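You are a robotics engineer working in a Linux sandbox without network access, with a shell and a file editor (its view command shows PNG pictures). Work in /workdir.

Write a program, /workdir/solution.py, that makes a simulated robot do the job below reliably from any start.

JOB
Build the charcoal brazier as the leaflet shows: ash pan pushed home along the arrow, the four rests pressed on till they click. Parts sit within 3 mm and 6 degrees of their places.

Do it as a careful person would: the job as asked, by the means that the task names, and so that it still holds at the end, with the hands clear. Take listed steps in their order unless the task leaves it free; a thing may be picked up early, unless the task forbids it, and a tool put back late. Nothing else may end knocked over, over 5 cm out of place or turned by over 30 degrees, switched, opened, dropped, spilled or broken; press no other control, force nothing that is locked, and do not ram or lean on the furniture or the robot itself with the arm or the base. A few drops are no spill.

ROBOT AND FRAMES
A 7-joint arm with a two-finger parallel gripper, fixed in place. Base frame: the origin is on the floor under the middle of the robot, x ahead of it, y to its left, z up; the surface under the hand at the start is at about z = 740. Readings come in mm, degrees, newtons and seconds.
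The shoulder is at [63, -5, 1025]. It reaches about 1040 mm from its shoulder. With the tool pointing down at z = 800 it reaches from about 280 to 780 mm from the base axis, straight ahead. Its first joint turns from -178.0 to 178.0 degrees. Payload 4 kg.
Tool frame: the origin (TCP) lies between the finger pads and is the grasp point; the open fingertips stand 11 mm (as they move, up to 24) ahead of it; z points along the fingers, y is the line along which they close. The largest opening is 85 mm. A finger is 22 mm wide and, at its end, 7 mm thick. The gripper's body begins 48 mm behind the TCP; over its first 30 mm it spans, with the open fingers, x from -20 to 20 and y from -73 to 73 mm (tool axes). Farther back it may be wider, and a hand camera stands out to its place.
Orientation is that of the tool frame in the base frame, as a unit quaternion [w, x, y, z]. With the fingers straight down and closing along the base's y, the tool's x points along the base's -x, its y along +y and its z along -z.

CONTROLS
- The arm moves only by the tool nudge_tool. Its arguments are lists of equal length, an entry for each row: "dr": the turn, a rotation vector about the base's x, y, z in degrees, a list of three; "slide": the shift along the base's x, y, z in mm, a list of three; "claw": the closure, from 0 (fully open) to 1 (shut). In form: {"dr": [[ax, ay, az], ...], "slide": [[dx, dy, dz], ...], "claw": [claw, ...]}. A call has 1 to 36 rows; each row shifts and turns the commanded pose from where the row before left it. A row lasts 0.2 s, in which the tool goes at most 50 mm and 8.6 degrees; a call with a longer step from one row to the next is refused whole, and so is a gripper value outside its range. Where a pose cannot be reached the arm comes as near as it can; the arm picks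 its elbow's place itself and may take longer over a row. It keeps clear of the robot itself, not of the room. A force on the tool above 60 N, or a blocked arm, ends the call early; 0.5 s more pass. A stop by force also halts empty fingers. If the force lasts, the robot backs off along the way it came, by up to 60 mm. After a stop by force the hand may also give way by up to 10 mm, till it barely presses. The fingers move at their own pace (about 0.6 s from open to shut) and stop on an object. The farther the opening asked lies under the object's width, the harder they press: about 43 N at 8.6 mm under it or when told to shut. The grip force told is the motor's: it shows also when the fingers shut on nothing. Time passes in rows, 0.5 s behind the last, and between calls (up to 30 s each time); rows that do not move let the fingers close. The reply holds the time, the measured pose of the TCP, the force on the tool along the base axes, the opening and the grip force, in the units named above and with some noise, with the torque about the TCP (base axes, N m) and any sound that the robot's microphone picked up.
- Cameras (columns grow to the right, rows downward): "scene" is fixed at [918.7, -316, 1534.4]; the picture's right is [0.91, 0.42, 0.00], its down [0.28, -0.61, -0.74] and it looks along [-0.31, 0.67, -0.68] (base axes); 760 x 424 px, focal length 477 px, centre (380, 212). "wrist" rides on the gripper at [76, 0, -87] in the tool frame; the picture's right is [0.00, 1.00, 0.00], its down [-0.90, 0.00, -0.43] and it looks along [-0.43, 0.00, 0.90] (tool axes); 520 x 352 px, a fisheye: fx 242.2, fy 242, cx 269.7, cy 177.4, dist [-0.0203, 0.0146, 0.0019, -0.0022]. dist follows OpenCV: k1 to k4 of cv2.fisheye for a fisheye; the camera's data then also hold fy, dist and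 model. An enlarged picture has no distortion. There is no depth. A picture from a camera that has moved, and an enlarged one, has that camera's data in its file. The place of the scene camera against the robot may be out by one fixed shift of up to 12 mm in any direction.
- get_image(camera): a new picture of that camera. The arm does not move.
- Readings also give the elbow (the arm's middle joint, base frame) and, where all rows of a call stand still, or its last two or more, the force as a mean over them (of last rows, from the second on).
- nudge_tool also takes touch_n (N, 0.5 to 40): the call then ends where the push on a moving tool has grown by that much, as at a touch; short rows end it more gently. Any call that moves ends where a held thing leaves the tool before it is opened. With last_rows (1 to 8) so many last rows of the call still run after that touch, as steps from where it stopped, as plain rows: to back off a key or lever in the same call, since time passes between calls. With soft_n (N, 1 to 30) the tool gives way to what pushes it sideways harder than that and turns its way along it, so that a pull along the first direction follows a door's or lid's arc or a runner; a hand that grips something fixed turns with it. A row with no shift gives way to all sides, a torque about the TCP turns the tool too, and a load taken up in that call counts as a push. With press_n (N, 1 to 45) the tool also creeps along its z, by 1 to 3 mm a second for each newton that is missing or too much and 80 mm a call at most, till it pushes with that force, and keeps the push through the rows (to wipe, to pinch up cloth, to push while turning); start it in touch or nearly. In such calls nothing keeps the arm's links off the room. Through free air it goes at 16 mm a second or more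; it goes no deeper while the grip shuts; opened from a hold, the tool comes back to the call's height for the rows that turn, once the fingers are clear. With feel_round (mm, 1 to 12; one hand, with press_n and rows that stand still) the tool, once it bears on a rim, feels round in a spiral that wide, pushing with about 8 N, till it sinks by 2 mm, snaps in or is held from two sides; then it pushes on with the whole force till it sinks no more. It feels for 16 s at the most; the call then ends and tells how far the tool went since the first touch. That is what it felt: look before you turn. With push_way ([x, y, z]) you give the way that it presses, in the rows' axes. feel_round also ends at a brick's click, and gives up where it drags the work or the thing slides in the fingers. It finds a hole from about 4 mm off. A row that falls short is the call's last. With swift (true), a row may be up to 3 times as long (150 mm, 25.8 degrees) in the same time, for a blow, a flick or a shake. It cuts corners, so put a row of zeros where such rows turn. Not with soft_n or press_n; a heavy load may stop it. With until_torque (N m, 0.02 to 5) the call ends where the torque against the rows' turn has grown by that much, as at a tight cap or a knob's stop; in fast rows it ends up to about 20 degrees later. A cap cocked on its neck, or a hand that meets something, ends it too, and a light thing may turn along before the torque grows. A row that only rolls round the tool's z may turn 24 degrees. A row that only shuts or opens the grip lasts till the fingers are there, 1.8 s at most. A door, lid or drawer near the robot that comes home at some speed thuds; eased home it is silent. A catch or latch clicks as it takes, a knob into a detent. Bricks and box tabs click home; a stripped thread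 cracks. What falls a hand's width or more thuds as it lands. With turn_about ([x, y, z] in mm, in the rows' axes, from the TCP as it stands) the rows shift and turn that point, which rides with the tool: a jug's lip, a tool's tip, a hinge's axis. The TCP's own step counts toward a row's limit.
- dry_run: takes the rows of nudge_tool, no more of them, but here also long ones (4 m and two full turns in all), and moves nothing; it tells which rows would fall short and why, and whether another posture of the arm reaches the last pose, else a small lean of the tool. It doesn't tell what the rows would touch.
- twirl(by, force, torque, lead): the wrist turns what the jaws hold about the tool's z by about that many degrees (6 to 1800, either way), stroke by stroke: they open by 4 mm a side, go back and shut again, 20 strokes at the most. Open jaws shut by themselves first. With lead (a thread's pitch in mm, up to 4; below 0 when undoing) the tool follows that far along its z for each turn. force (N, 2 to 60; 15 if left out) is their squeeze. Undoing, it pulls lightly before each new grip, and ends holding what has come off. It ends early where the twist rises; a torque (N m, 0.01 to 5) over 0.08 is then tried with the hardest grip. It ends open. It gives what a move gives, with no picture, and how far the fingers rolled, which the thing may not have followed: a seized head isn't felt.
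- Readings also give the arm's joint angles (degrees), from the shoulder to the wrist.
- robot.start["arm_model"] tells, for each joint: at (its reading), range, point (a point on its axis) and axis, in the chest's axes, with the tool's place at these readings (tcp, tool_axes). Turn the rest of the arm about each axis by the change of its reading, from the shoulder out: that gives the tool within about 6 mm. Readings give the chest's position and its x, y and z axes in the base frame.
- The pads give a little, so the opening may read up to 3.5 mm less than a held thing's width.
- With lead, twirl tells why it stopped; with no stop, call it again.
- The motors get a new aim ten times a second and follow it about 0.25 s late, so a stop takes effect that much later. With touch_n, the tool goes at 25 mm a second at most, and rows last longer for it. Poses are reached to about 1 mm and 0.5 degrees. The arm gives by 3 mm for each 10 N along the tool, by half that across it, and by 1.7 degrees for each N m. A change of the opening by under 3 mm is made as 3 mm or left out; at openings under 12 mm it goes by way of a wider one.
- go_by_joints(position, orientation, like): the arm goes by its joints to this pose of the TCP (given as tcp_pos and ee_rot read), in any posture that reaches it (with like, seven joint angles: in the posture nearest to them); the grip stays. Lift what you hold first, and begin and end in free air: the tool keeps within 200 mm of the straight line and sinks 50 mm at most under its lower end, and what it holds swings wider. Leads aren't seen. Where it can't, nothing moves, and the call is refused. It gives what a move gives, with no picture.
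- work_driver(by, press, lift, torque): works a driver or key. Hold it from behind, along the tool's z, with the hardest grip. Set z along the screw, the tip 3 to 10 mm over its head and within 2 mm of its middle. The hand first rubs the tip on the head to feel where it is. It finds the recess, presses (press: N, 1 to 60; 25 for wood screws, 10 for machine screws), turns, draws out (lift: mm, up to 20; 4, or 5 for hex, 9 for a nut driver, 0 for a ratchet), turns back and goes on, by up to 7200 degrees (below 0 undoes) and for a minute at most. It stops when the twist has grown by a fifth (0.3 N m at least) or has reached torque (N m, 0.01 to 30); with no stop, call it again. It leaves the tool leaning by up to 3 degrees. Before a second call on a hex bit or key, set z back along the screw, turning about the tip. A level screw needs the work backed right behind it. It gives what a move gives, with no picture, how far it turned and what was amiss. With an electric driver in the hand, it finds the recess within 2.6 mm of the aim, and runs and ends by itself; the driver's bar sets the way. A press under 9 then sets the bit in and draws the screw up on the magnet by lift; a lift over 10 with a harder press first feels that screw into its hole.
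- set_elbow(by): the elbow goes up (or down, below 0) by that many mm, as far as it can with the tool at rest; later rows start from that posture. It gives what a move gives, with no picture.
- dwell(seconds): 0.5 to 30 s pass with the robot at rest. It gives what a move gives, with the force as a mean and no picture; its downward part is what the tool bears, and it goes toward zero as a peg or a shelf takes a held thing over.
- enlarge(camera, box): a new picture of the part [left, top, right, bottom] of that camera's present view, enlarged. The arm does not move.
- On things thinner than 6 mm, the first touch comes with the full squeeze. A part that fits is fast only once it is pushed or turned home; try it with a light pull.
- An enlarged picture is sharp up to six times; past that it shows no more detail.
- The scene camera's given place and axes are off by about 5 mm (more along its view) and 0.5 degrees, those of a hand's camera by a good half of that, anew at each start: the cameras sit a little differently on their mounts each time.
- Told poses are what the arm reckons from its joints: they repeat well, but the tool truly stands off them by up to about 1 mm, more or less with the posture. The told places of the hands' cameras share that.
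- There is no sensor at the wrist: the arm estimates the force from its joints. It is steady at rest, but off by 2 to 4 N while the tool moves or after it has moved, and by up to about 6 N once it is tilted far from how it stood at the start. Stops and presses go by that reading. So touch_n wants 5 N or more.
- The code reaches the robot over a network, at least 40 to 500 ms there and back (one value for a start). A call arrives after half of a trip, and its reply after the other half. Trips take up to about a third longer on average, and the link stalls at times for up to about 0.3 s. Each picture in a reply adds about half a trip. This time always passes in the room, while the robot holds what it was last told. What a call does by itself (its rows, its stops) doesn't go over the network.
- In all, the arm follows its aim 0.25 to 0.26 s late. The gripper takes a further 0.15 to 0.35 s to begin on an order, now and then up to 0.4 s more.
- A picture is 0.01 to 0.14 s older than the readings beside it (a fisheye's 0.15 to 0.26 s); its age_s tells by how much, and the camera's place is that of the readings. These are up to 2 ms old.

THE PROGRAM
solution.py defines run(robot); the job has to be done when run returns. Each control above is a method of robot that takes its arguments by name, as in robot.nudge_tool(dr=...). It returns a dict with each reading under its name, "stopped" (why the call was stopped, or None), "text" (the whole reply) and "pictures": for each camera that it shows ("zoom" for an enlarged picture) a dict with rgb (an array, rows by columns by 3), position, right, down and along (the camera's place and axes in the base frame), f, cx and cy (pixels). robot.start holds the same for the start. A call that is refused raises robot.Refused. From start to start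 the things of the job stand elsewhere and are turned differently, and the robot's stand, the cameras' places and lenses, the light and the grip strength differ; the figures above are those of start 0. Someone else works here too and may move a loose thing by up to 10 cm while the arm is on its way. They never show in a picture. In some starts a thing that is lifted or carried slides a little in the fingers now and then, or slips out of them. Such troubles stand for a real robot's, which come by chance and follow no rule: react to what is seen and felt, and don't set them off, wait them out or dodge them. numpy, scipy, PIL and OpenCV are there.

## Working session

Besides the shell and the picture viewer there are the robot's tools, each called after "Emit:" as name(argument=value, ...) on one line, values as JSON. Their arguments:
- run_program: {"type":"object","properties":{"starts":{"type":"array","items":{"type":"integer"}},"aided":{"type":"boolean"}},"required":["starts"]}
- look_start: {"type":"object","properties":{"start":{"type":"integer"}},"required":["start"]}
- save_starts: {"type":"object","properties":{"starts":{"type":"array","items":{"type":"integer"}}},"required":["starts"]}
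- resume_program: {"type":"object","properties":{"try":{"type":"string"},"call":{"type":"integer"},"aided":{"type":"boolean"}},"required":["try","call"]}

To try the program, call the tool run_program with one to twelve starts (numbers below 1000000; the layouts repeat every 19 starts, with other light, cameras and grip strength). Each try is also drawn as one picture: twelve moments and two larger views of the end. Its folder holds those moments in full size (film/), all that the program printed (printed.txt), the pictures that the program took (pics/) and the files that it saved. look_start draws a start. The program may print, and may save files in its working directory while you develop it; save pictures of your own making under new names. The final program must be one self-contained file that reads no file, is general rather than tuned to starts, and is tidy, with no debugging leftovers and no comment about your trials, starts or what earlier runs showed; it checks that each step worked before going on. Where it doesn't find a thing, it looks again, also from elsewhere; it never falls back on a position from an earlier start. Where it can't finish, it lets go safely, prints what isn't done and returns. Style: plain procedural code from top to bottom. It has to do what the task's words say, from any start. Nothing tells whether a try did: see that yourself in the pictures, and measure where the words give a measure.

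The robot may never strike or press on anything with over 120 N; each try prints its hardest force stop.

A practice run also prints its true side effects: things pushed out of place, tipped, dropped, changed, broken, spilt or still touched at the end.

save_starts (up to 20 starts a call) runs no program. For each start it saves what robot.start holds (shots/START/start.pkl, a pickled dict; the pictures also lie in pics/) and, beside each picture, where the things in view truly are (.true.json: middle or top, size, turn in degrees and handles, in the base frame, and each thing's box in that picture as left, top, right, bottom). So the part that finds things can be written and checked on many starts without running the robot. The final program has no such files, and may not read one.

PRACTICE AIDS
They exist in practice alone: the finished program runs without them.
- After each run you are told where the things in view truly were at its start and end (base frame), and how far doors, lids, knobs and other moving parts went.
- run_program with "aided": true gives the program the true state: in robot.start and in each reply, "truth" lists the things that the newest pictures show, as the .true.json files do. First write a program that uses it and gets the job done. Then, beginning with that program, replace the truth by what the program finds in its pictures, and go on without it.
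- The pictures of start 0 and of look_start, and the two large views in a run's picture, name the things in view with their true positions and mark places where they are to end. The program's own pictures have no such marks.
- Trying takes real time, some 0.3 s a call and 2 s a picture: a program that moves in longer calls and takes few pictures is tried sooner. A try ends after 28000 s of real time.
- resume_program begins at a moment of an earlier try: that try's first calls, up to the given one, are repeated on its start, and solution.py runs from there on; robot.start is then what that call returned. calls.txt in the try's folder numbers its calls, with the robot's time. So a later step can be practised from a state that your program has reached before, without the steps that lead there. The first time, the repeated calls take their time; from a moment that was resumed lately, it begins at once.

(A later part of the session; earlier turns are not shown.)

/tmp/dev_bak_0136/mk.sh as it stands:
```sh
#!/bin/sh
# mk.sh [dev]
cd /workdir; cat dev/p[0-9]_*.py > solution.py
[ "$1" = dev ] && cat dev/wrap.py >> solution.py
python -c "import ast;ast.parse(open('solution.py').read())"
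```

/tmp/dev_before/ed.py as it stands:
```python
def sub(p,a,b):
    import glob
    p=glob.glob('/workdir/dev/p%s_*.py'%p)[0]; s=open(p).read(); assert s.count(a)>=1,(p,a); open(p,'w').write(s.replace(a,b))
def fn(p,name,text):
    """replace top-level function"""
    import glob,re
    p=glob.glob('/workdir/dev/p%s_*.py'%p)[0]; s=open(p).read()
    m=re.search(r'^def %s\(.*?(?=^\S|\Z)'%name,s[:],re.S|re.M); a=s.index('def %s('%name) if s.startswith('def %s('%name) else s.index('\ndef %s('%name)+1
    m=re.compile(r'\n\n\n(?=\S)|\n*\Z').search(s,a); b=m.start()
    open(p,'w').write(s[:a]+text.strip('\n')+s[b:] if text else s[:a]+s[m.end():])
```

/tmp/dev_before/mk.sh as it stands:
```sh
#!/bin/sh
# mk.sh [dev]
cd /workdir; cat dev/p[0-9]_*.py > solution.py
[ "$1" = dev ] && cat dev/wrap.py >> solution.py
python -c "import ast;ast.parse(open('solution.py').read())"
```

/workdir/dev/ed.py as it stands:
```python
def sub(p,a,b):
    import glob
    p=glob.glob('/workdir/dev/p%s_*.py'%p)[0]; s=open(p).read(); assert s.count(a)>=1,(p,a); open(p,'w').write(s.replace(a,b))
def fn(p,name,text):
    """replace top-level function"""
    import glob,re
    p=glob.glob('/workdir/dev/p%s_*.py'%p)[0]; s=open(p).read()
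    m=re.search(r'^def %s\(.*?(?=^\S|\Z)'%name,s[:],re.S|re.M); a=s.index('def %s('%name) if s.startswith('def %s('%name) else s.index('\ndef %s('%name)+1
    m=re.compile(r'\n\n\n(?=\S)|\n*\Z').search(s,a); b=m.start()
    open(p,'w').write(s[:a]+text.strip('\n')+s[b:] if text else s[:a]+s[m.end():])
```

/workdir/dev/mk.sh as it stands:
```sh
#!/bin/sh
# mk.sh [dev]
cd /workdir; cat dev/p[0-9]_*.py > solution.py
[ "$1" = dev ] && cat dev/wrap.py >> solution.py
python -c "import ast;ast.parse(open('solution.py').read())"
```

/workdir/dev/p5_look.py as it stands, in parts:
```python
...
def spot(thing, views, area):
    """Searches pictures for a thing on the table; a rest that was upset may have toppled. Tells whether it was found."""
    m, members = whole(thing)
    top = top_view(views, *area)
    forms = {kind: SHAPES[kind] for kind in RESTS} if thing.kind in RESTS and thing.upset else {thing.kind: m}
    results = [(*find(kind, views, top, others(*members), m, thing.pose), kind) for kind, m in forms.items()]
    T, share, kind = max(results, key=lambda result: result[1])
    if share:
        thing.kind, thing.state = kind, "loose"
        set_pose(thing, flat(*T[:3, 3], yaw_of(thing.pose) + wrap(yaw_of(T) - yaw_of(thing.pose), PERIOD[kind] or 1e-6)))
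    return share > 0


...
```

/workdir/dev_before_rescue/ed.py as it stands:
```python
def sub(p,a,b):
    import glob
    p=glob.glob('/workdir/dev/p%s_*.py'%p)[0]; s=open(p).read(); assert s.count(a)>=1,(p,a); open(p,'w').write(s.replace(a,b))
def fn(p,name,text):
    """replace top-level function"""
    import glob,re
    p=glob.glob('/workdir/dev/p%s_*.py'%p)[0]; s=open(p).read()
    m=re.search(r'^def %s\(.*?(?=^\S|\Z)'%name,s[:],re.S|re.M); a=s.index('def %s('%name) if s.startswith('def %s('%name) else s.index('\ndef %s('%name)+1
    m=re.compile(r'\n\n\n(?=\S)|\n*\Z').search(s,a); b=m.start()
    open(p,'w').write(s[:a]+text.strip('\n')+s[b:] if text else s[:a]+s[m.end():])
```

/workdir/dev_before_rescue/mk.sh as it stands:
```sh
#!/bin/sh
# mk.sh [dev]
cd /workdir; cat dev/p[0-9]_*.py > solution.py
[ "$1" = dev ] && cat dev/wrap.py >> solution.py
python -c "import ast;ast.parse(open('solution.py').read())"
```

```bash
cd /workdir; cat dev/wrap.py; ls runs/053*; grep -n -E "spot|find|confirm|fetch|Trying" runs/053*/log.txt | head -120
```

```text
# ================================================================ DEV WRAPPER
import pickle, time, traceback
np.set_printoptions(precision=1, suppress=True, linewidth=200)
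LOG = open("log.txt", "w")
SHOTS = []
TRUTH = {"t": []}
def P(*a):
    print("%5.0f" % S.reply.get("time_s", -1), *a, file=LOG, flush=True)
def true_pose(t):
    """nearest truth entry -> error of bbox centre in base axes, yaw error, tilt"""
    return None
def terr(kind, T):
    b = put(T, SHAPES[kind].skin); c = put(T, (0, 0, 0)) ; mid = put(T, (SHAPES[kind].low + SHAPES[kind].high) / 2)
    ts = [a for a in TRUTH["t"] if a["name"].split()[-1] == kind.split()[-1]]
    if not ts: return "-"
    a = min(ts, key=lambda a: np.linalg.norm(np.subtract(a["centre"], mid)))
    return "err %s yaw %.1f truetilt %s esttilt %.1f" % (mid - a["centre"], wrap(yaw_of(T) - a["yaw"], PERIOD[kind] or 1e-3), a.get("tilt"), tilt_of(T))
class Spy:
    def __init__(s, r): s.r = r; s.Refused = r.Refused; s.start = r.start; s.n = 0
    def __getattr__(s, name):
        def call(**k):
            s.n += 1
            r = getattr(s.r, name)(**k)
            if name == "enlarge":
                TRUTH["t"] = r.get("truth") or []
                z = dict(r["pictures"]["zoom"], tool=S.tool, gap=S.gap, mount=S.mount, truth=TRUTH["t"], grip=getattr(S, "grip", None), held=S.held and S.held.kind,
                         things=[(t.kind, t.state, t.pose, t.site) for t in S.things], call=s.n)
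                z["rgb"] = cv2.imencode(".png", z["rgb"])[1]
                SHOTS.append(z)
            elif name == "go_by_joints":
                P("    #%d" % s.n, "go_by_joints", S.reply["joint angles"], "->", r["joint angles"], r["stopped"])
            elif name == "nudge_tool":
                if (r["joint angles"][5] < 0) != (S.reply["joint angles"][5] < 0): P("    #%d" % s.n, "FLIP", S.reply["joint angles"], r["joint angles"])
                if "out of reach" in r["text"]: P("    #%d" % s.n, "REACH", r["joint angles"], r["text"].split("out of reach")[1][:130].replace("\n", " "))
                if r["stopped"] or r.get("heard") or "touch_n" in k or "press_n" in k or VERBOSE:
                    P("    #%d" % s.n, "rows", len(k["dr"]), "tcp", np.array(r["tcp_pos"]), "F", np.array(r["contact_force"]), "gap", r["finger_gap"], "touch", k.get("touch_n"), (r["stopped"] or "")[:60], r.get("heard") or "")
            return r
        return call
VERBOSE = False
def _trace(name, after=None, before=None):
    f = globals()[name]
    def g(*a, **k):
        if before: P(name, before(*a, **k))
        try:
            r = f(*a, **k)
        except Trouble as e:
            if not getattr(e, "seen", 0): P("!!", name, "#%d" % S.robot.n, e); e.seen = 1
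            raise
        if after: P("  " + name, after(r, *a, **k))
        return r
    globals()[name] = g
_fit = fit
def fit(m, T, views, spread, axes=None, blinds=(), trim=None):
    r = _fit(m, T, views, spread, axes, blinds, trim); S.shares = (getattr(S, "shares", []) + [round(r[1], 2)])[-25:]; S.lastfit = r[0]; return r
def sh(): 
    s, S.shares = getattr(S, "shares", []), []
    return "pic%d share %s" % (len(SHOTS) - 1, s[-3:] if len(s) < 25 else max(s))
def six(D): return np.r_[D[:3, 3], turn_of(D)]
_trace("take_stock", lambda r: "\n" + "\n".join("        %s %s %s" % (t.kind, polar(t.pose)[:2], terr(t.kind, t.pose)) for t in S.things) + " mount %s" % six(inv(mount_of(S.lens, S.home)) @ S.mount))
_trace("install", before=lambda k, s: "======== %s #%d" % (k, S.robot.n))
_trace("confirm", lambda r, t, *v: "%s %s %s %s" % (t.kind, r, sh(), terr(t.kind, t.pose)))
_trace("spot", lambda r, t, v, a: "%s %s %s %s" % (t.kind, r, sh(), terr(t.kind, t.pose)))
_trace("grasp", lambda r, t, g: "%s %s gap %.1f lean %d j1-az %.0f j2.. %s F %.0f" % (t.kind, r, S.gap, g.lean, S.reply["joint angles"][0] - bearing(wrist_of(S.tool)), np.round(S.reply["joint angles"][1:]).astype(int), S.reply["gripper_force"]))
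_trace("shift", before=lambda t, p: "#%d %s %s %s blockers %s" % (S.robot.n, t.kind, p.act.__name__, "%.0fmm %.0fdeg" % apart(t.pose, p.way[0]) if hasattr(p, "way") else getattr(p, "shift", ""), [b.kind for b in p.blockers]))
_trace("make_room", before=lambda p, f: "#%d %s" % (S.robot.n, [b.kind for b in p.blockers]))
_trace("find_fallen", lambda r, t: "%s %s %s" % (t.kind, t.state, terr(t.kind, t.pose)), lambda t: "#%d pic%d" % (S.robot.n, len(SHOTS)))
_trace("settle", lambda r, t, T: "%s %s %s at %s %s" % (t.kind, t.state, sh(), put(t.pose, SHAPES[t.kind].middle), terr(t.kind, t.pose)))
_gauge = gauge
def true_grip():
    """true pose of the held thing's middle in the tool's axes against the pose as taken"""
    k = S.held.kind; m = SHAPES[k]; mid = (m.low + m.high) / 2; T = S.tool @ S.first
    ts = [a for a in TRUTH["t"] if a["name"].split()[-1] == k.split()[-1]]
    if not ts: return ""
    a = min(ts, key=lambda a: np.linalg.norm(np.subtract(a["centre"], put(T, mid))))
    return "TRUEoff %s" % ((a["centre"] - put(T, mid)) @ S.tool[:3, :3])
def gauge(view=None):
    try: _gauge(view)
    finally: S.held and P("  gauge", sh(), "moved", six(S.grip @ inv(S.first)), terr(S.held.kind, S.tool @ S.grip), true_grip())
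_grasp = grasp
def grasp(t, g):
    S.first = inv(g.pose); return _grasp(t, g)
_close_on = close_on
def close_on(t, g):
    S.first = inv(g.pose)
    try: _close_on(t, g)
    finally: t.kind in FACES and t.state == "astray" and P("  close_on gap", S.gap, "tool tilt %.0f" % (180 - tilt_of(S.tool)), "at", g.pose[:3, 3])
_trace("find_pin", lambda r, site: "%s off %s" % (sh(), (r @ S.grip - S.frame.pose @ site)[:2, 3]))
_trace("feel", lambda r, *a, **k: "short %.1f" % r)
_trace("sits", lambda r, part, site: "%s %s off %s | %s" % (r, sh(), six(inv(S.frame.pose @ site) @ S.lastfit), terr(part.kind, S.lastfit)))
for _n in ("seek", "recover", "push_home", "line_up", "set_down", "put_in_rack"): _trace(_n, before=lambda *a: "#%d" % S.robot.n)
for _n in ("move", "calibrate", "plan_elsewhere", "plan_frame", "plan_rerack"): _trace(_n)
_run = run
def run(robot):
    S.reply = robot.start
    try:
        _run(Spy(robot))
    except Exception:
        traceback.print_exc(); traceback.print_exc(file=LOG)
    finally:
        P("END"); pickle.dump(SHOTS, open("shots.pkl", "wb"))
calls.txt
film
film.png
log.txt
pics
printed.txt
shots.pkl
solution.py
5:  763 find_fallen #5 pic0
6:  774   confirm frame True pic2 share [0.76] err [-0.8 -0.5 -2. ] yaw -0.1 truetilt 0 esttilt 0.0
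7:  774   spot toppled rest True pic2 share [0.44, 0.46, 0.0] err [-0.1  2.1  0. ] yaw 88.6 truetilt 90 esttilt 0.0
8:  790   spot toppled rest True pic5 share 0.58 err [-0.6  1.8 -0. ] yaw 88.9 truetilt 90 esttilt 0.0
9:  790   find_fallen toppled rest loose err [-0.6  1.8 -0. ] yaw 88.9 truetilt 90 esttilt 0.0
11:  816   spot toppled rest True pic6 share [0.25, 0.23, 0.76] err [-1.1  1.2 -0. ] yaw 89.5 truetilt 90 esttilt 0.0
21:  851   spot toppled rest True pic8 share [0.14, 0.16, 0.65] err [-1.4  0.9 -0. ] yaw 89.3 truetilt 90 esttilt 0.0
28:  864 find_fallen #54 pic9
29:  876   spot rest True pic11 share [0.34, 0.37, 0.25] err [ 1.7  3.  -1.3] yaw 0.0 truetilt 0 esttilt 0.0
31:  901   confirm rest False pic15 share [0.47] err [-0.9 -0.3 -1.2] yaw 0.0 truetilt 0 esttilt 0.0
32:  901   confirm rest True pic15 share [0.65] err [-0.7 -0.7 -1.3] yaw -0.0 truetilt 0 esttilt 0.0
33:  901   confirm rest True pic15 share [0.63] err [-0.2  0.9 -1.2] yaw -0.0 truetilt 0 esttilt 0.0
34:  901   spot rest True pic15 share [0.46, 0.42, 0.43] err [ 0.4  0.6 -1.2] yaw 0.0 truetilt 0 esttilt 0.0
35:  901   find_fallen rest loose err [ 0.4  0.6 -1.2] yaw 0.0 truetilt 0 esttilt 0.0
36:  905   confirm rest False pic16 share [0.48] err [ 0.4  0.6 -1.2] yaw 0.0 truetilt 0 esttilt 0.0
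37:  905   confirm rest False pic16 share [0.51] err [-0.7 -0.7 -1.3] yaw -0.0 truetilt 0 esttilt 0.0
38:  905   spot toppled rest True pic16 share [0.38, 0.39, 0.44] err [-0.6 -1.5 -2. ] yaw 7.6 truetilt 0 esttilt 0.0
39:  905   spot rest True pic16 share [0.42, 0.39, 0.31] err [-4.1 -1.9 -1.3] yaw 0.0 truetilt 0 esttilt 0.0
42:  922   spot rest True pic17 share [0.18, 0.13, 0.22] err [-0.4  0.3 -1.2] yaw 0.0 truetilt 0 esttilt 0.0
45:  931   confirm rest False pic18 share [0.46] err [-0.4  0.3 -1.2] yaw 0.0 truetilt 0 esttilt 0.0
46:  931   confirm rest True pic18 share [0.58] err [-1.2 -3.4 -1.2] yaw -0.0 truetilt 0 esttilt 0.0
47:  931   confirm rest True pic18 share [0.65] err [ 0.   1.3 -1.2] yaw 0.0 truetilt 0 esttilt 0.0
48:  931   spot toppled rest True pic18 share [0.49, 0.48, 0.44] err [ 2.5 -3.8 -2. ] yaw 119.1 truetilt 0 esttilt 0.0
51:  943   spot rest True pic19 share [0.23, 0.35, 0.27] err [-1.7  0.1 -1.2] yaw -0.0 truetilt 0 esttilt 0.0
54:  950   confirm rest False pic20 share [0.47] err [-1.7  0.1 -1.2] yaw -0.0 truetilt 0 esttilt 0.0
55:  950   confirm rest True pic20 share [0.7] err [-0.4 -1.1 -1.3] yaw 0.0 truetilt 0 esttilt 0.0
56:  950   confirm rest True pic20 share [0.74] err [ 0.7  0.3 -1.2] yaw 0.0 truetilt 0 esttilt 0.0
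57:  950   spot toppled rest True pic20 share [0.4, 0.42, 0.36] err [ 2.5  1.8 -2. ] yaw -13.0 truetilt 0 esttilt 0.0
60:  963   spot rest True pic21 share [0.16, 0.14, 0.22] err [ 0.3  0.7 -1.2] yaw 0.0 truetilt 0 esttilt 0.0
63:  972   confirm rest False pic22 share [0.51] err [ 0.3  0.7 -1.2] yaw 0.0 truetilt 0 esttilt 0.0
64:  972   confirm rest False pic22 share [0.5] err [-0.4 -1.1 -1.3] yaw 0.0 truetilt 0 esttilt 0.0
65:  972   spot rest True pic22 share [0.45, 0.46, 0.45] err [ 3.6  2.5 -1.3] yaw 0.0 truetilt 0 esttilt 0.0
66:  972   spot toppled rest True pic22 share [0.39, 0.47, 0.46] err [-3.9 -4.4 -2. ] yaw 17.9 truetilt 0 esttilt 0.0
67:  983   spot rest True pic23 share [0.2, 0.17, 0.27] err [-1.  -0.6 -1.3] yaw 0.0 truetilt 0 esttilt 0.0
72: 1000   confirm frame True pic25 share [0.79] err [ 1.1 -0.4 -2. ] yaw 0.0 truetilt 0 esttilt 0.0
74: 1004   find_pin pic26 share 0.82 off [-1.3  0.2]
```

```bash
cd /workdir; python - <<'E'
import sys; sys.path.insert(0,'dev')
from ed import *
sub(5, '''    T, share, kind = max(results, key=lambda result: result[1])
    if share:''', '''    loyalty = 1.25 if len(views) == 1 else 1    # one picture has to be clear about it before a rest changes its form
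    T, share, kind = max(results, key=lambda result: result[1] * (loyalty if result[2] == thing.kind else 1))
    if share:''')
E
export OMP_NUM_THREADS=1; (timeout 550 python dev/mock.py "range(0,10)" > /tmp/m1.txt 2>&1 &  timeout 550 python dev/mock.py "range(10,19)" > /tmp/m2.txt 2>&1; wait); cut -c1-200 /tmp/m1.txt /tmp/m2.txt | grep -v -E "hand-(pan|bowl|griddle)" | tail -60
```

```text
The brazier is built.
The brazier is built.
The brazier is built.
The brazier is built.
The brazier is built.
The brazier is built.
The brazier is built.
The brazier is built.
The brazier is built.
The brazier is built.
The brazier is built.
The brazier is built.
The brazier is built.
L 12 robot 495s calls 258 pics 91 cpu 35s [slide frame 125 60°] fram/12 wall wall wall fron grat/12 pan/8 [slide bowl 100 0°] bowl/36 bowl/24 grat/12 rest rest/12 rest/12 rest grid {('bowl', 'hand-bow
The brazier is built.
The brazier is built.
The brazier is built.
The brazier is built.
The brazier is built.
The brazier is built.
```

```bash
cd /workdir; cut -c1-260 /tmp/m1.txt /tmp/m2.txt | grep "^L"; dev/mk.sh dev
```

```text
L 0 robot 458s calls 237 pics 87 cpu 30s grid/36 [slide frame 25 30°] fram wall/24 wall/24 wall fron pan/8 bowl/24 grat/12 rest/12 rest/24 rest/12 rest grid/24 {('wall', 'hand-griddle'): 4, ('bowl', 'hand-bowl'): 1, ('griddle', 'hand-griddle'): 4}
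L 1 robot 454s calls 237 pics 86 cpu 3s [slide frame 25 30°] fram/12 wall/12 wall wall/24 fron pan/8 [slide bowl 0 45°] bowl/24 bowl/36 grat rest/12 rest rest rest/12 grid/12 {('bowl', 'hand-bowl'): 1, ('griddle', 'hand-griddle'): 4}
L 2 robot 412s calls 208 pics 80 cpu 2s wall wall wall/12 fron pan/8 bowl grat rest/12 rest rest rest/12 grid {('bowl', 'hand-bowl'): 1, ('griddle', 'hand-griddle'): 4}
L 3 robot 448s calls 236 pics 86 cpu 4s [slide frame 50 45°] fram/24 wall/12 wall wall/12 fron pan/8 [slide bowl 25 0°] bowl/12 bowl/24 grat rest/12 rest rest rest/12 grid {('bowl', 'hand-bowl'): 1, ('griddle', 'hand-griddle'): 4}
L 4 robot 440s calls 224 pics 83 cpu 12s [slide frame 50 45°] fram/12 wall/12 wall wall/24 fron pan/8 bowl grat rest/12 rest rest rest/12 grid {('bowl', 'hand-bowl'): 1, ('griddle', 'hand-griddle'): 4}
L 5 robot 420s calls 220 pics 83 cpu 4s wall/24 wall wall fron pan/8 [slide bowl 25 0°] bowl/24 bowl/36 grat rest/12 rest/12 rest rest grid {('bowl', 'hand-bowl'): 1, ('griddle', 'hand-griddle'): 4}
L 6 robot 427s calls 222 pics 83 cpu 7s [slide frame 25 30°] fram wall/24 wall wall/12 fron pan/8 bowl/12 grat rest/24 rest/12 rest rest/24 grid {('-', 'j7'): 1, ('bowl', 'hand-bowl'): 1, ('griddle', 'hand-griddle'): 4}
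L 7 robot 425s calls 221 pics 83 cpu 5s [slide frame 50 0°] fram wall wall wall fron pan/8 bowl/12 grat/12 rest rest rest rest grid/12 {('bowl', 'hand-bowl'): 1, ('griddle', 'hand-griddle'): 4}
L 8 robot 428s calls 225 pics 85 cpu 6s wall wall wall fron rest/12 pan/8 bowl grat rest rest rest rest grid {('bowl', 'hand-bowl'): 1, ('griddle', 'hand-griddle'): 4}
L 9 robot 453s calls 236 pics 88 cpu 6s wall wall wall fron [carry pan 25 0°] pan [carry pan 25 45°] pan/8 pan/8 bowl grat rest rest rest rest grid {('bowl', 'hand-bowl'): 1, ('griddle', 'hand-griddle'): 4}
L 10 robot 461s calls 237 pics 87 cpu 31s rest [slide frame 100 0°] fram/12 wall wall wall fron pan/8 bowl grat rest rest rest rest/12 grid {('bowl', 'hand-bowl'): 1, ('griddle', 'hand-griddle'): 4}
L 11 robot 461s calls 240 pics 87 cpu 25s pan [slide frame 75 45°] fram wall wall wall fron pan/8 bowl grat/24 rest rest rest/12 rest/12 grid/36 {('wall', 'hand-pan'): 7, ('bowl', 'hand-bowl'): 1, ('griddle', 'hand-griddle'): 4}
L 12 robot 495s calls 258 pics 91 cpu 35s [slide frame 125 60°] fram/12 wall wall wall fron grat/12 pan/8 [slide bowl 100 0°] bowl/36 bowl/24 grat/12 rest rest/12 rest/12 rest grid {('bowl', 'hand-bowl'): 1, ('griddle', 'hand-griddle'): 4}
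L 13 robot 417s calls 222 pics 84 cpu 3s wall wall wall fron [carry pan 0 45°] pan pan/8 bowl/12 grat rest rest rest rest grid {('bowl', 'hand-bowl'): 1, ('griddle', 'hand-griddle'): 4}
L 14 robot 466s calls 240 pics 87 cpu 38s grat/12 [slide frame 125 30°] fram wall wall wall fron pan/8 bowl/24 grat/12 rest rest rest/12 rest/24 grid {('-', 'j7'): 1, ('bowl', 'hand-bowl'): 1, ('griddle', 'hand-griddle'): 4}
L 15 robot 456s calls 237 pics 87 cpu 61s grid/12 [slide frame 50 30°] fram/12 wall/12 wall/12 wall fron pan/8 bowl/24 grat rest/12 rest/12 rest/12 rest/12 grid/12 {('wall', 'hand-griddle'): 4, ('bowl', 'hand-bowl'): 1, ('griddle', 'hand-griddle'): 4}
L 16 robot 430s calls 222 pics 83 cpu 7s [slide frame 25 30°] fram/12 wall/12 wall wall/12 fron pan/8 bowl/12 grat/12 rest/12 rest/12 rest rest/12 grid/12 {('bowl', 'hand-bowl'): 1, ('griddle', 'hand-griddle'): 4}
L 17 robot 478s calls 254 pics 91 cpu 51s rest rest [slide frame 50 45°] fram wall/12 wall wall/12 fron pan/8 bowl/12 grat rest/12 rest rest rest/12 grid {('bowl', 'hand-bowl'): 1, ('griddle', 'hand-griddle'): 4}
L 18 robot 399s calls 208 pics 80 cpu 2s wall wall wall fron pan/8 bowl grat rest rest rest rest/12 grid {('bowl', 'hand-bowl'): 1, ('griddle', 'hand-griddle'): 4}
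```

Emit:
run_program(starts=[108,109,110,111,112,113,114,115])

```text
start 108: the program ran to its end; ended at 610 s after 444 calls; force stops 0; side effects: none; picture: runs/054_start108/film.png
truly, at the start (base frame, mm): brazier frame middle [530.0, 91.0, 803.0], turned -70.0 degrees; brazier front middle [263.0, 280.0, 793.0], turned -90.0 degrees; brazier wall middle [303.0, 280.0, 793.0], turned -90.0 degrees; brazier wall middle [347.0, 280.0, 793.0], turned -90.0 degrees; brazier wall middle [387.0, 280.0, 793.0], turned -90.0 degrees; ash pan middle [304.0, 63.0, 757.0], turned -41.0 degrees; fire bowl middle [623.0, 385.0, 775.0], turned -40.0 degrees; fire grate middle [310.0, -108.0, 756.0], turned 113.0 degrees; round griddle middle [490.0, -334.0, 760.0], turned 18.0 degrees; griddle rest middle [260.0, 430.0, 755.0], turned -31.0 degrees; griddle rest middle [414.0, 496.0, 755.0], turned 19.0 degrees; griddle rest middle [465.0, 528.0, 755.0], turned 65.0 degrees; griddle rest middle [471.0, -111.0, 755.0], turned 174.0 degrees
truly, at the end (base frame, mm): brazier frame middle [530.0, 91.0, 803.0], turned -70.0 degrees; brazier front middle [460.0, 65.0, 803.0], turned -70.0 degrees; brazier wall middle [556.0, 21.0, 803.0], turned -160.0 degrees; ash pan middle [505.0, 83.0, 775.0], turned -70.0 degrees; fire bowl middle [530.0, 92.0, 836.0], turned -70.0 degrees; round griddle middle [531.0, 92.0, 894.0], turned 111.0 degrees; griddle rest middle [434.0, 135.0, 868.0], turned -41.0 degrees; griddle rest middle [575.0, 187.0, 868.0], turned 4.0 degrees; griddle rest middle [486.0, -5.0, 868.0], turned 53.0 degrees; griddle rest middle [627.0, 47.0, 868.0], turned 161.0 degrees; charcoal brazier leaflet middle [789.0, -148.0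, 873.0], turned -86.0 degrees
The brazier is built.

start 109: the program ran to its end; ended at 681 s after 425 calls; force stops 0; side effects: none; picture: runs/054_start109/film.png
truly, at the start (base frame, mm): brazier frame middle [341.0, 335.0, 803.0], turned -133.0 degrees; brazier front middle [165.0, 419.0, 793.0], turned -45.0 degrees; brazier wall middle [193.0, 448.0, 793.0], turned -45.0 degrees; brazier wall middle [224.0, 479.0, 793.0], turned -45.0 degrees; brazier wall middle [252.0, 507.0, 793.0], turned -45.0 degrees; ash pan middle [453.0, 165.0, 757.0], turned 51.0 degrees; fire bowl middle [568.0, 605.0, 775.0], turned 113.0 degrees; fire grate middle [576.0, 331.0, 756.0], turned -157.0 degrees; round griddle middle [699.0, 124.0, 760.0], turned 44.0 degrees; griddle rest middle [153.0, 597.0, 755.0], turned -54.0 degrees; griddle rest middle [376.0, 661.0, 755.0], turned -57.0 degrees; griddle rest middle [135.0, 777.0, 755.0], turned 47.0 degrees; griddle rest middle [574.0, -17.0, 755.0], turned -94.0 degrees
truly, at the end (base frame, mm): brazier frame middle [459.0, 367.0, 803.0], turned -163.0 degrees; brazier wall middle [480.0, 294.0, 803.0], turned -163.0 degrees; brazier wall middle [388.0, 344.0, 803.0], turned -73.0 degrees; ash pan middle [452.0, 392.0, 775.0], turned -163.0 degrees; fire bowl middle [460.0, 367.0, 836.0], turned -163.0 degrees; round griddle middle [459.0, 367.0, 894.0], turned -165.0 degrees; griddle rest middle [409.0, 273.0, 868.0], turned -65.0 degrees; griddle rest middle [508.0, 460.0, 868.0], turned -69.0 degrees; griddle rest middle [365.0, 416.0, 868.0], turned 31.0 degrees; griddle rest middle [552.0, 317.0, 868.0], turned -106.0 degrees; charcoal brazier leaflet middle [876.0, 359.0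, 873.0], turned -40.0 degrees
The brazier is built.

start 110: the program ran to its end; ended at 674 s after 453 calls; force stops 0; side effects: none; picture: runs/054_start110/film.png
truly, at the start (base frame, mm): brazier frame middle [436.0, 544.0, 803.0], turned -35.0 degrees; brazier front middle [129.0, 526.0, 793.0], turned -45.0 degrees; brazier wall middle [158.0, 554.0, 793.0], turned -45.0 degrees; brazier wall middle [188.0, 585.0, 793.0], turned -45.0 degrees; brazier wall middle [217.0, 613.0, 793.0], turned -45.0 degrees; ash pan middle [292.0, 362.0, 757.0], turned -159.0 degrees; fire bowl middle [349.0, 770.0, 775.0], turned 129.0 degrees; fire grate middle [594.0, 130.0, 756.0], turned -12.0 degrees; round griddle middle [621.0, 377.0, 760.0], turned -47.0 degrees; griddle rest middle [48.0, 617.0, 755.0], turned -169.0 degrees; griddle rest middle [267.0, 518.0, 755.0], turned 93.0 degrees; griddle rest middle [130.0, 750.0, 755.0], turned -50.0 degrees; griddle rest middle [423.0, 283.0, 755.0], turned -161.0 degrees
truly, at the end (base frame, mm): brazier frame middle [439.0, 497.0, 803.0], turned -67.0 degrees; brazier front middle [370.0, 468.0, 803.0], turned -67.0 degrees; brazier wall middle [469.0, 428.0, 803.0], turned -157.0 degrees; ash pan middle [415.0, 486.0, 775.0], turned -67.0 degrees; fire bowl middle [439.0, 498.0, 836.0], turned 113.0 degrees; round griddle middle [439.0, 498.0, 894.0], turned -67.0 degrees; griddle rest middle [479.0, 595.0, 868.0], turned 157.0 degrees; griddle rest middle [341.0, 537.0, 868.0], turned 87.0 degrees; griddle rest middle [399.0, 399.0, 868.0], turned -59.0 degrees; griddle rest middle [537.0, 457.0, 868.0], turned -172.0 degrees
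The brazier is built.

start 111: the program ran to its end; ended at 718 s after 393 calls; force stops 0; side effects: none; picture: runs/054_start111/film.png
truly, at the start (base frame, mm): brazier frame middle [568.0, 410.0, 803.0], turned -46.0 degrees; brazier front middle [200.0, 384.0, 793.0], turned -45.0 degrees; brazier wall middle [228.0, 412.0, 793.0], turned -45.0 degrees; brazier wall middle [259.0, 443.0, 793.0], turned -45.0 degrees; brazier wall middle [287.0, 472.0, 793.0], turned -45.0 degrees; ash pan middle [463.0, 228.0, 757.0], turned 5.0 degrees; fire bowl middle [462.0, 653.0, 775.0], turned 75.0 degrees; fire grate middle [719.0, 242.0, 756.0], turned 57.0 degrees; round griddle middle [825.0, 84.0, 760.0], turned 144.0 degrees; griddle rest middle [50.0, 569.0, 755.0], turned 141.0 degrees; griddle rest middle [387.0, 509.0, 755.0], turned 88.0 degrees; griddle rest middle [155.0, 704.0, 755.0], turned -62.0 degrees; griddle rest middle [630.0, -58.0, 755.0], turned 5.0 degrees
truly, at the end (base frame, mm): brazier frame middle [536.0, 408.0, 803.0], turned -21.0 degrees; brazier front middle [510.0, 338.0, 803.0], turned 159.0 degrees; brazier wall middle [606.0, 382.0, 803.0], turned -111.0 degrees; ash pan middle [526.0, 383.0, 775.0], turned -21.0 degrees; fire bowl middle [536.0, 409.0, 836.0], turned 160.0 degrees; round griddle middle [535.0, 408.0, 894.0], turned 159.0 degrees; griddle rest middle [439.0, 364.0, 868.0], turned 145.0 degrees; griddle rest middle [632.0, 452.0, 868.0], turned 98.0 degrees; griddle rest middle [492.0, 505.0, 868.0], turned -52.0 degrees; griddle rest middle [579.0, 311.0, 868.0], turned 15.0 degrees; charcoal brazier leaflet middle [950.0, 354.0, 873.0], turned -38.0 degrees
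The brazier is built.

start 112: the program ran to its end; ended at 752 s after 440 calls; force stops 0; side effects: none; picture: runs/054_start112/film.png
truly, at the start (base frame, mm): brazier frame middle [589.0, 366.0, 803.0], turned 60.0 degrees; brazier front middle [271.0, 313.0, 793.0], turned -45.0 degrees; brazier wall middle [299.0, 342.0, 793.0], turned -45.0 degrees; brazier wall middle [330.0, 373.0, 793.0], turned -45.0 degrees; brazier wall middle [358.0, 401.0, 793.0], turned -45.0 degrees; ash pan middle [477.0, 163.0, 757.0], turned -92.0 degrees; fire bowl middle [447.0, 620.0, 775.0], turned 157.0 degrees; fire grate middle [678.0, 208.0, 756.0], turned -29.0 degrees; round griddle middle [795.0, 10.0, 760.0], turned -127.0 degrees; griddle rest middle [432.0, 312.0, 755.0], turned -61.0 degrees; griddle rest middle [387.0, 453.0, 755.0], turned 130.0 degrees; griddle rest middle [194.0, 502.0, 755.0], turned 83.0 degrees; griddle rest middle [545.0, 50.0, 755.0], turned -80.0 degrees
truly, at the end (base frame, mm): brazier frame middle [533.0, 382.0, 803.0], turned 19.0 degrees; brazier wall middle [508.0, 452.0, 803.0], turned -161.0 degrees; brazier wall middle [463.0, 358.0, 803.0], turned -71.0 degrees; fire bowl middle [533.0, 381.0, 836.0], turned -161.0 degrees; round griddle middle [532.0, 381.0, 894.0], turned -161.0 degrees; griddle rest middle [629.0, 336.0, 868.0], turned -71.0 degrees; griddle rest middle [487.0, 287.0, 868.0], turned 122.0 degrees; griddle rest middle [580.0, 477.0, 868.0], turned 70.0 degrees; griddle rest middle [438.0, 429.0, 868.0], turned -90.0 degrees
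The brazier is built.

start 113: the program ran to its end; ended at 727 s after 448 calls; force stops 0; side effects: none; picture: runs/054_start113/film.png
truly, at the start (base frame, mm): brazier frame middle [542.0, -44.0, 803.0], turned -90.0 degrees; brazier front middle [313.0, 230.0, 793.0], turned -90.0 degrees; brazier wall middle [353.0, 230.0, 793.0], turned -90.0 degrees; brazier wall middle [397.0, 230.0, 793.0], turned -90.0 degrees; brazier wall middle [437.0, 230.0, 793.0], turned -90.0 degrees; ash pan middle [353.0, -15.0, 757.0], turned 9.0 degrees; fire bowl middle [683.0, 253.0, 775.0], turned -96.0 degrees; fire grate middle [351.0, -362.0, 756.0], turned -166.0 degrees; round griddle middle [544.0, -372.0, 760.0], turned -99.0 degrees; griddle rest middle [505.0, 514.0, 755.0], turned 103.0 degrees; griddle rest middle [552.0, 291.0, 755.0], turned 70.0 degrees; griddle rest middle [430.0, 382.0, 755.0], turned -88.0 degrees; griddle rest middle [377.0, -524.0, 755.0], turned 164.0 degrees
truly, at the end (base frame, mm): brazier frame middle [542.0, -44.0, 803.0], turned -90.0 degrees; brazier front middle [467.0, -44.0, 803.0], turned -90.0 degrees; brazier wall middle [541.0, 32.0, 803.0], turned -180.0 degrees; ash pan middle [515.0, -43.0, 775.0], turned -90.0 degrees; fire bowl middle [542.0, -43.0, 836.0], turned -90.0 degrees; round griddle middle [543.0, -43.0, 894.0], turned -90.0 degrees; griddle rest middle [467.0, -119.0, 868.0], turned 165.0 degrees; griddle rest middle [617.0, -118.0, 868.0], turned 71.0 degrees; griddle rest middle [616.0, 32.0, 868.0], turned -87.0 degrees; griddle rest middle [466.0, 31.0, 868.0], turned 166.0 degrees; charcoal brazier leaflet middle [857.0, -230.0, 873.0], turned -92.0 degrees
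Trying again: the rest has left the fingers
The brazier is built.

start 114: the program ran to its end; ended at 838 s after 341 calls; force stops 0; side effects: none; picture: runs/054_start114/film.png
truly, at the start (base frame, mm): brazier frame middle [604.0, 405.0, 803.0], turned -129.0 degrees; brazier front middle [235.0, 419.0, 793.0], turned -45.0 degrees; brazier wall middle [264.0, 448.0, 793.0], turned -45.0 degrees; brazier wall middle [295.0, 479.0, 793.0], turned -45.0 degrees; brazier wall middle [323.0, 507.0, 793.0], turned -45.0 degrees; ash pan middle [436.0, 265.0, 757.0], turned -163.0 degrees; fire bowl middle [486.0, 707.0, 775.0], turned 108.0 degrees; fire grate middle [675.0, 39.0, 756.0], turned 53.0 degrees; round griddle middle [760.0, 220.0, 760.0], turned -64.0 degrees; griddle rest middle [278.0, 682.0, 755.0], turned 168.0 degrees; griddle rest middle [228.0, 644.0, 755.0], turned -14.0 degrees; griddle rest middle [434.0, 497.0, 755.0], turned -117.0 degrees; griddle rest middle [558.0, 94.0, 755.0], turned 9.0 degrees
truly, at the end (base frame, mm): brazier frame middle [614.0, 375.0, 803.0], turned -103.0 degrees; brazier front middle [235.0, 419.0, 793.0], turned -45.0 degrees; brazier wall middle [688.0, 358.0, 803.0], turned -103.0 degrees; brazier wall middle [502.0, 474.0, 751.0], turned -100.0 degrees; brazier wall middle [632.0, 448.0, 803.0], turned -13.0 degrees; ash pan middle [436.0, 265.0, 757.0], turned -163.0 degrees; fire bowl middle [486.0, 707.0, 775.0], turned 108.0 degrees; fire grate middle [675.0, 39.0, 756.0], turned 53.0 degrees; round griddle middle [837.0, 220.0, 760.0], turned -64.0 degrees; griddle rest middle [278.0, 682.0, 755.0], turned 168.0 degrees; griddle rest middle [228.0, 644.0, 755.0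], turned -14.0 degrees; griddle rest middle [434.0, 497.0, 755.0], turned -117.0 degrees; griddle rest middle [558.0, 94.0, 755.0], turned 9.0 degrees
Trying again: the wall has left the fingers
Trying again: the wall lies where the fingers can't get hold of it
Trying again: the wall lies where the fingers can't get hold of it
Trying again: the wall lies where the fingers can't get hold of it
Trying again: the wall lies where the fingers can't get hold of it
Trying again: the wall lies where the fingers can't get hold of it
Trying again: the wall lies where the fingers can't get hold of it
Trying again: the wall lies where the fingers can't get hold of it
Trying again: the wall lies where the fingers can't get hold of it
Trying again: the wall lies where the fingers can't get hold of it
Trying again: the wall lies where the fingers can't get hold of it
Stopped: the wall lies where the fingers can't get hold of it. Not done: wall, front, pan, bowl, grate, rest, rest, rest, rest, griddle

start 115: the program ran to its end; ended at 960 s after 533 calls; force stops 0; side effects: none; picture: runs/054_start115/film.png
truly, at the start (base frame, mm): brazier frame middle [500.0, 496.0, 803.0], turned 46.0 degrees; brazier front middle [165.0, 419.0, 793.0], turned -45.0 degrees; brazier wall middle [193.0, 448.0, 793.0], turned -45.0 degrees; brazier wall middle [224.0, 479.0, 793.0], turned -45.0 degrees; brazier wall middle [252.0, 507.0, 793.0], turned -45.0 degrees; ash pan middle [574.0, 278.0, 757.0], turned -27.0 degrees; fire bowl middle [443.0, 768.0, 775.0], turned -105.0 degrees; fire grate middle [363.0, 348.0, 756.0], turned 12.0 degrees; round griddle middle [782.0, 129.0, 760.0], turned -65.0 degrees; griddle rest middle [44.0, 633.0, 755.0],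 turned -123.0 degrees; griddle rest middle [201.0, 736.0, 755.0], turned 22.0 degrees; griddle rest middle [336.0, 570.0, 755.0], turned -48.0 degrees; griddle rest middle [558.0, 78.0, 755.0], turned -67.0 degrees
truly, at the end (base frame, mm): brazier frame middle [470.0, 491.0, 803.0], turned 21.0 degrees; brazier wall middle [400.0, 465.0, 803.0], turned -70.0 degrees; ash pan middle [479.0, 466.0, 775.0], turned 21.0 degrees; fire bowl middle [471.0, 491.0, 836.0], turned -160.0 degrees; round griddle middle [470.0, 489.0, 894.0], turned 21.0 degrees; griddle rest middle [374.0, 535.0, 868.0], turned -130.0 degrees; griddle rest middle [567.0, 447.0, 868.0], turned 11.0 degrees; griddle rest middle [514.0, 587.0, 867.0], turned -66.0 degrees; griddle rest middle [426.0, 394.0, 868.0], turned -83.0 degrees; charcoal brazier leaflet middle [850.0, 492.0, 873.0], turned -41.0 degrees
Trying again: the rest has left the fingers
Trying again: a pose was not reached
Trying again: the griddle has left the fingers
The brazier is built.
```

```bash
cd /workdir; grep -n -B25 -A25 "left the fingers" runs/054_start114/log.txt | cut -c1-200 | head -90; ls runs/054_start114/film
```

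```text
45-  138     #59 rows 6 tcp [514.6 340.7 848.6] F [-4.9  3.2 -1.7] gap 20.3 touch 28  
46-  140     #60 rows 6 tcp [528.1 319.1 848.6] F [-3.9  2.9  1.5] gap 20.7 touch 28  
47-  145 seek #62
48-  149   spot frame True pic14 share [0.87, 0.87] -
49-  149 install ======== wall #66
50-  157   confirm wall True pic15 share [0.83] -
51-  158     #73 rows 9 tcp [268.5 446.3 834.7] F [ 2.1 -1.  -0.6] gap 22.4 touch 13.0  
52-  161   feel short 0.6
53-  162   grasp wall True gap 2.1 lean 24 j1-az -14 j2.. [ 40 -21 101 -17  39  96] F 34
54-  165   gauge pic16 share [0.94, 0.93] moved [-0.5  0.3 -0.1  0.5  0.2 -0.1] - 
55-  165 line_up #77
56-  171   confirm frame True pic17 share [0.92] -
57-  174   gauge pic18 share [0.78, 0.87] moved [-1.   0.4  0.4  0.7 -0.   0. ] - 
58-  175     #86 rows 25 tcp [686.6 355.3 855.4] F [-1.1 -0.8  0.5] gap 2.1 touch 13.0 stopped in row 25: the force on the tool changed by as much  
59-  181   feel short 13.0
60-  187   confirm frame True pic19 share [0.91] -
61-  187   sits True pic19 share [1.0] off [ 0.2 -0.3  1.5  0.1  0.1 -0.1] | -
62-  187 install ======== wall #91
63-  194   confirm wall True pic20 share [0.87] -
64-  195     #98 rows 8 tcp [297.2 474.7 833.7] F [1.3 0.9 0. ] gap 22.0 touch 13.0  
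65-  197   feel short -0.4
66-  199   grasp wall True gap 2.1 lean 24 j1-az -12 j2.. [ 44 -19  92 -16  44  94] F 34
67-  201   gauge pic21 share [0.98, 0.98] moved [ 0.2  0.3 -1.   0.6  0.  -0. ] - 
68-  201 line_up #102
69-  203     #104 rows 21 tcp [524.3 479.9 972.2] F [-2.5  1.2 -1.6] gap 0.0 touch None stopped in row 15: the held thing left the tool; the command thud
70:  207 !! move #104 the wall has left the fingers
71-  207 recover #104
72-  208 install ======== wall #105
73-  208 find_fallen #105 pic22
74-  218   confirm frame True pic24 share [0.81] -
75-  244   settle wall astray pic27 share 0.98 at [501.5 474.8 750.5] -
76-  269   confirm frame True pic28 share [0.9] -
77-  269   confirm rest True pic28 share [0.72] -
78-  269   find_fallen wall astray -
79-  277   confirm wall True pic29 share [0.94] -
80-  278     #133 rows 9 tcp [317.4 509.1 834.2] F [ 0.2  0.6 -1.1] gap 22.0 touch 13.0  
81-  281   feel short -0.3
82-  282   grasp wall True gap 2.1 lean 24 j1-az 10 j2.. [  56   22   64    4   73 -116] F 34
83-  284   gauge pic30 share [0.92, 0.92] moved [ 0.1  0.3 -0.1  0.6  0.  -0.1] - 
84-  284 line_up #137
85-  291   confirm frame True pic31 share [0.86] -
86-  293   gauge pic32 share [0.98, 0.98] moved [ 0.1  0.3  0.1  0.6  0.  -0.1] - 
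87-  294     #146 rows 25 tcp [626.9 449.9 844.8] F [-1.4  0.   1.7] gap 2.1 touch 13.0  
88-  300   feel short 3.5
89-  307   confirm frame True pic33 share [0.9] -
90-  307   sits True pic33 share [1.0] off [-0.1  0.4  1.1 -0.2 -0.   0. ] | -
91-  307 install ======== wall #152
92-  307 !! plan_rerack #152 the wall lies where the fingers can't get hold of it
93-  307 recover #152
94-  307 install ======== wall #152
95-  307 find_fallen #152 pic34
00_0s.png
01_28s.png
02_93s.png
03_120s.png
04_152s.png
05_192s.png
06_268s.png
07_335s.png
08_446s.png
09_563s.png
10_710s.png
11_838s.png
```

View /workdir/runs/054_start114/film.png

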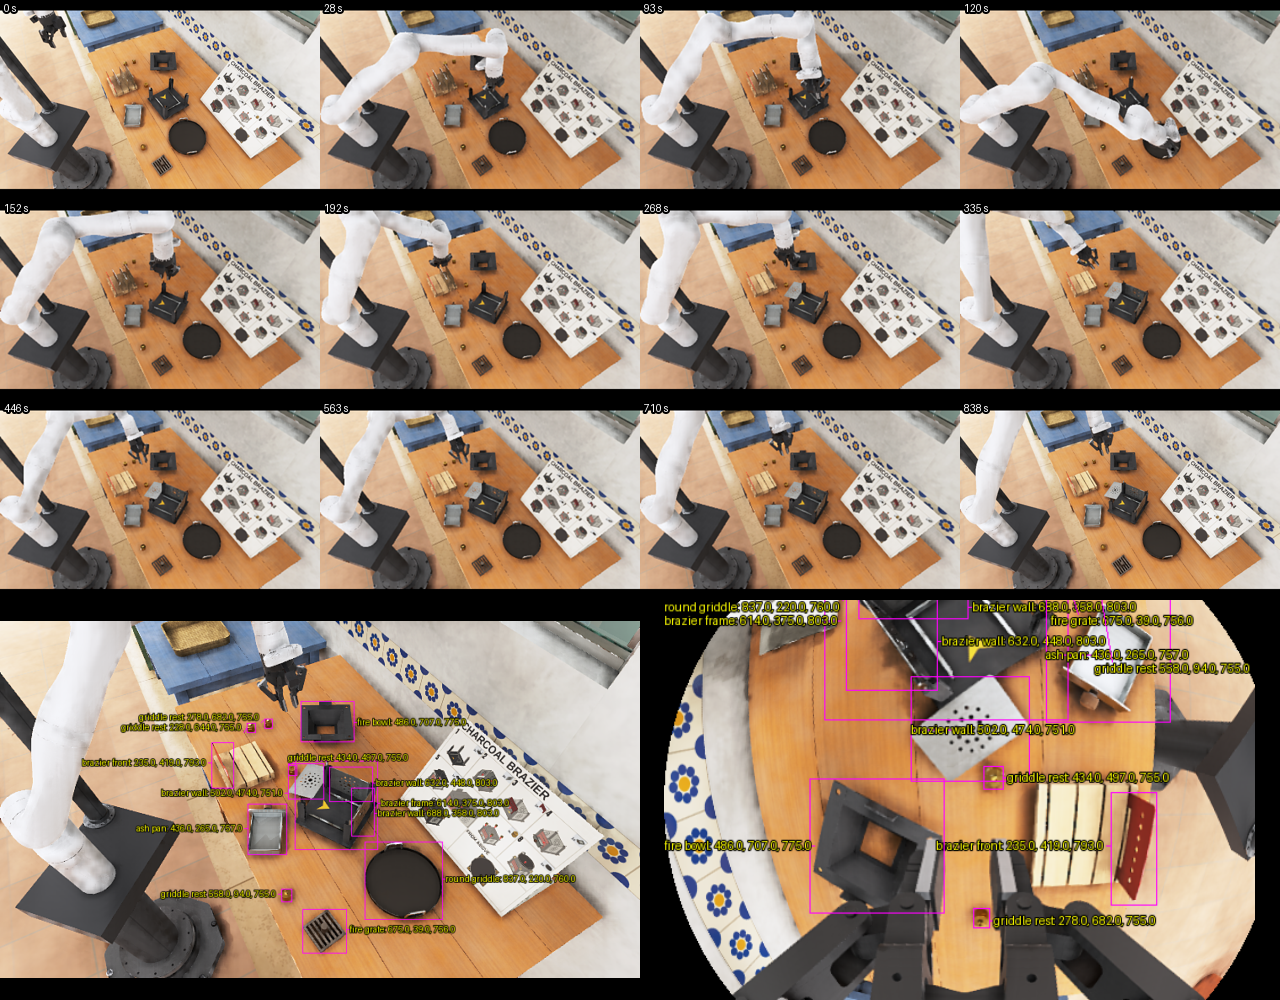

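```bash
cd /workdir; for d in runs/0{16,18,20,21,22,23,44,45,52,54}_*; do [ -f $d/printed.txt ] || continue; n=$(grep -c -E "left the fingers|left the tool" $d/printed.txt); echo "$d $(grep -E 'left the fingers|left the tool' $d/printed.txt | sed -E 's/Trying again: the //; s/ has left the fingers//' | tr '\n' ',' | cut -c1-80) | $(tail -1 $d/printed.txt | cut -c1-50)"; done | awk '{print}' | grep -v -E "start[0-9]+  \| The brazier is built" ; ls -d runs/0{16,18,20,21,22,23,44,45,52,54}_* | wc -l; ls shots | tr '\n' ' '; ls runs | sed 's/_.*//' | uniq -c | tr '\n' ' '
```

```text
runs/016_start40  | Stopped: the rest does not go into its place. Not 
runs/016_start42 pan,rest,rest,rest,rest, | Stopped: the fingers have not closed on the rest. 
runs/018_start38 frame,frame,frame, | Stopped: the frame was not where it had been. Not 
runs/018_start39  | Stopped: the griddle has slid too far in the finge
runs/018_start43 griddle, | The brazier is built.
runs/018_start44  | Stopped: the rest is not where it was left. Not do
runs/018_start45  | Stopped: a pose was not reached. Not done: grate, 
runs/020_start45  | chest axes: [[1.0, 0.0, 0.0], [0.0, 1.0, 0.0], [0.
runs/021_start45  | time_s: 374.4 | tcp_pos: [421.0, -0.4, 1100.1] | e
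runs/022_start38  | Stopped: there is no better place for the toppled 
runs/022_start45 wall, | Stopped: the fingers have not closed on the wall. 
runs/022_start46 wall, | Stopped: the fingers have not closed on the wall. 
runs/022_start50  | The hand could not be taken clear: something is un
runs/023_start50 bowl, | The brazier is built.
runs/023_start51 bowl, | Stopped: the bowl is not to be found. Not done: bo
runs/023_start52 rest, | The brazier is built.
runs/023_start56  | Stopped: not found: frame. Not done: wall, wall, w
runs/044_start73 pan, | The brazier is built.
runs/052_start106 grate, | The brazier is built.
runs/052_start107 bowl,rest, | The brazier is built.
runs/052_start90 rest,toppled rest,toppled rest, | Stopped: a pose was not reached. Not done: rest, r
runs/054_start113 rest, | The brazier is built.
runs/054_start114 wall, | Stopped: the wall lies where the fingers can't get
runs/054_start115 rest,griddle, | The brazier is built.
58
0 1 10 11 12 13 14 15 16 17 18 2 3 4 5 6 7 8 9       1 002       1 003       1 004       1 005       1 006       1 007       1 008       2 009       2 010       2 011      12 012       2 013       1 014       2 015       2 016       1 017       6 018       1 019       1 020       1 021       8 022       8 023       1 024       1 025       1 026       1 027       1 028      12 029       1 030       1 031       1 032       1 033       1 034       1 035       1 036       1 037       1 038       1 039       1 040       1 041       1 042       1 043       8 044       8 045       1 046       1 047       1 048       1 049       1 050       4 051       8 052       1 053       8 054 
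```

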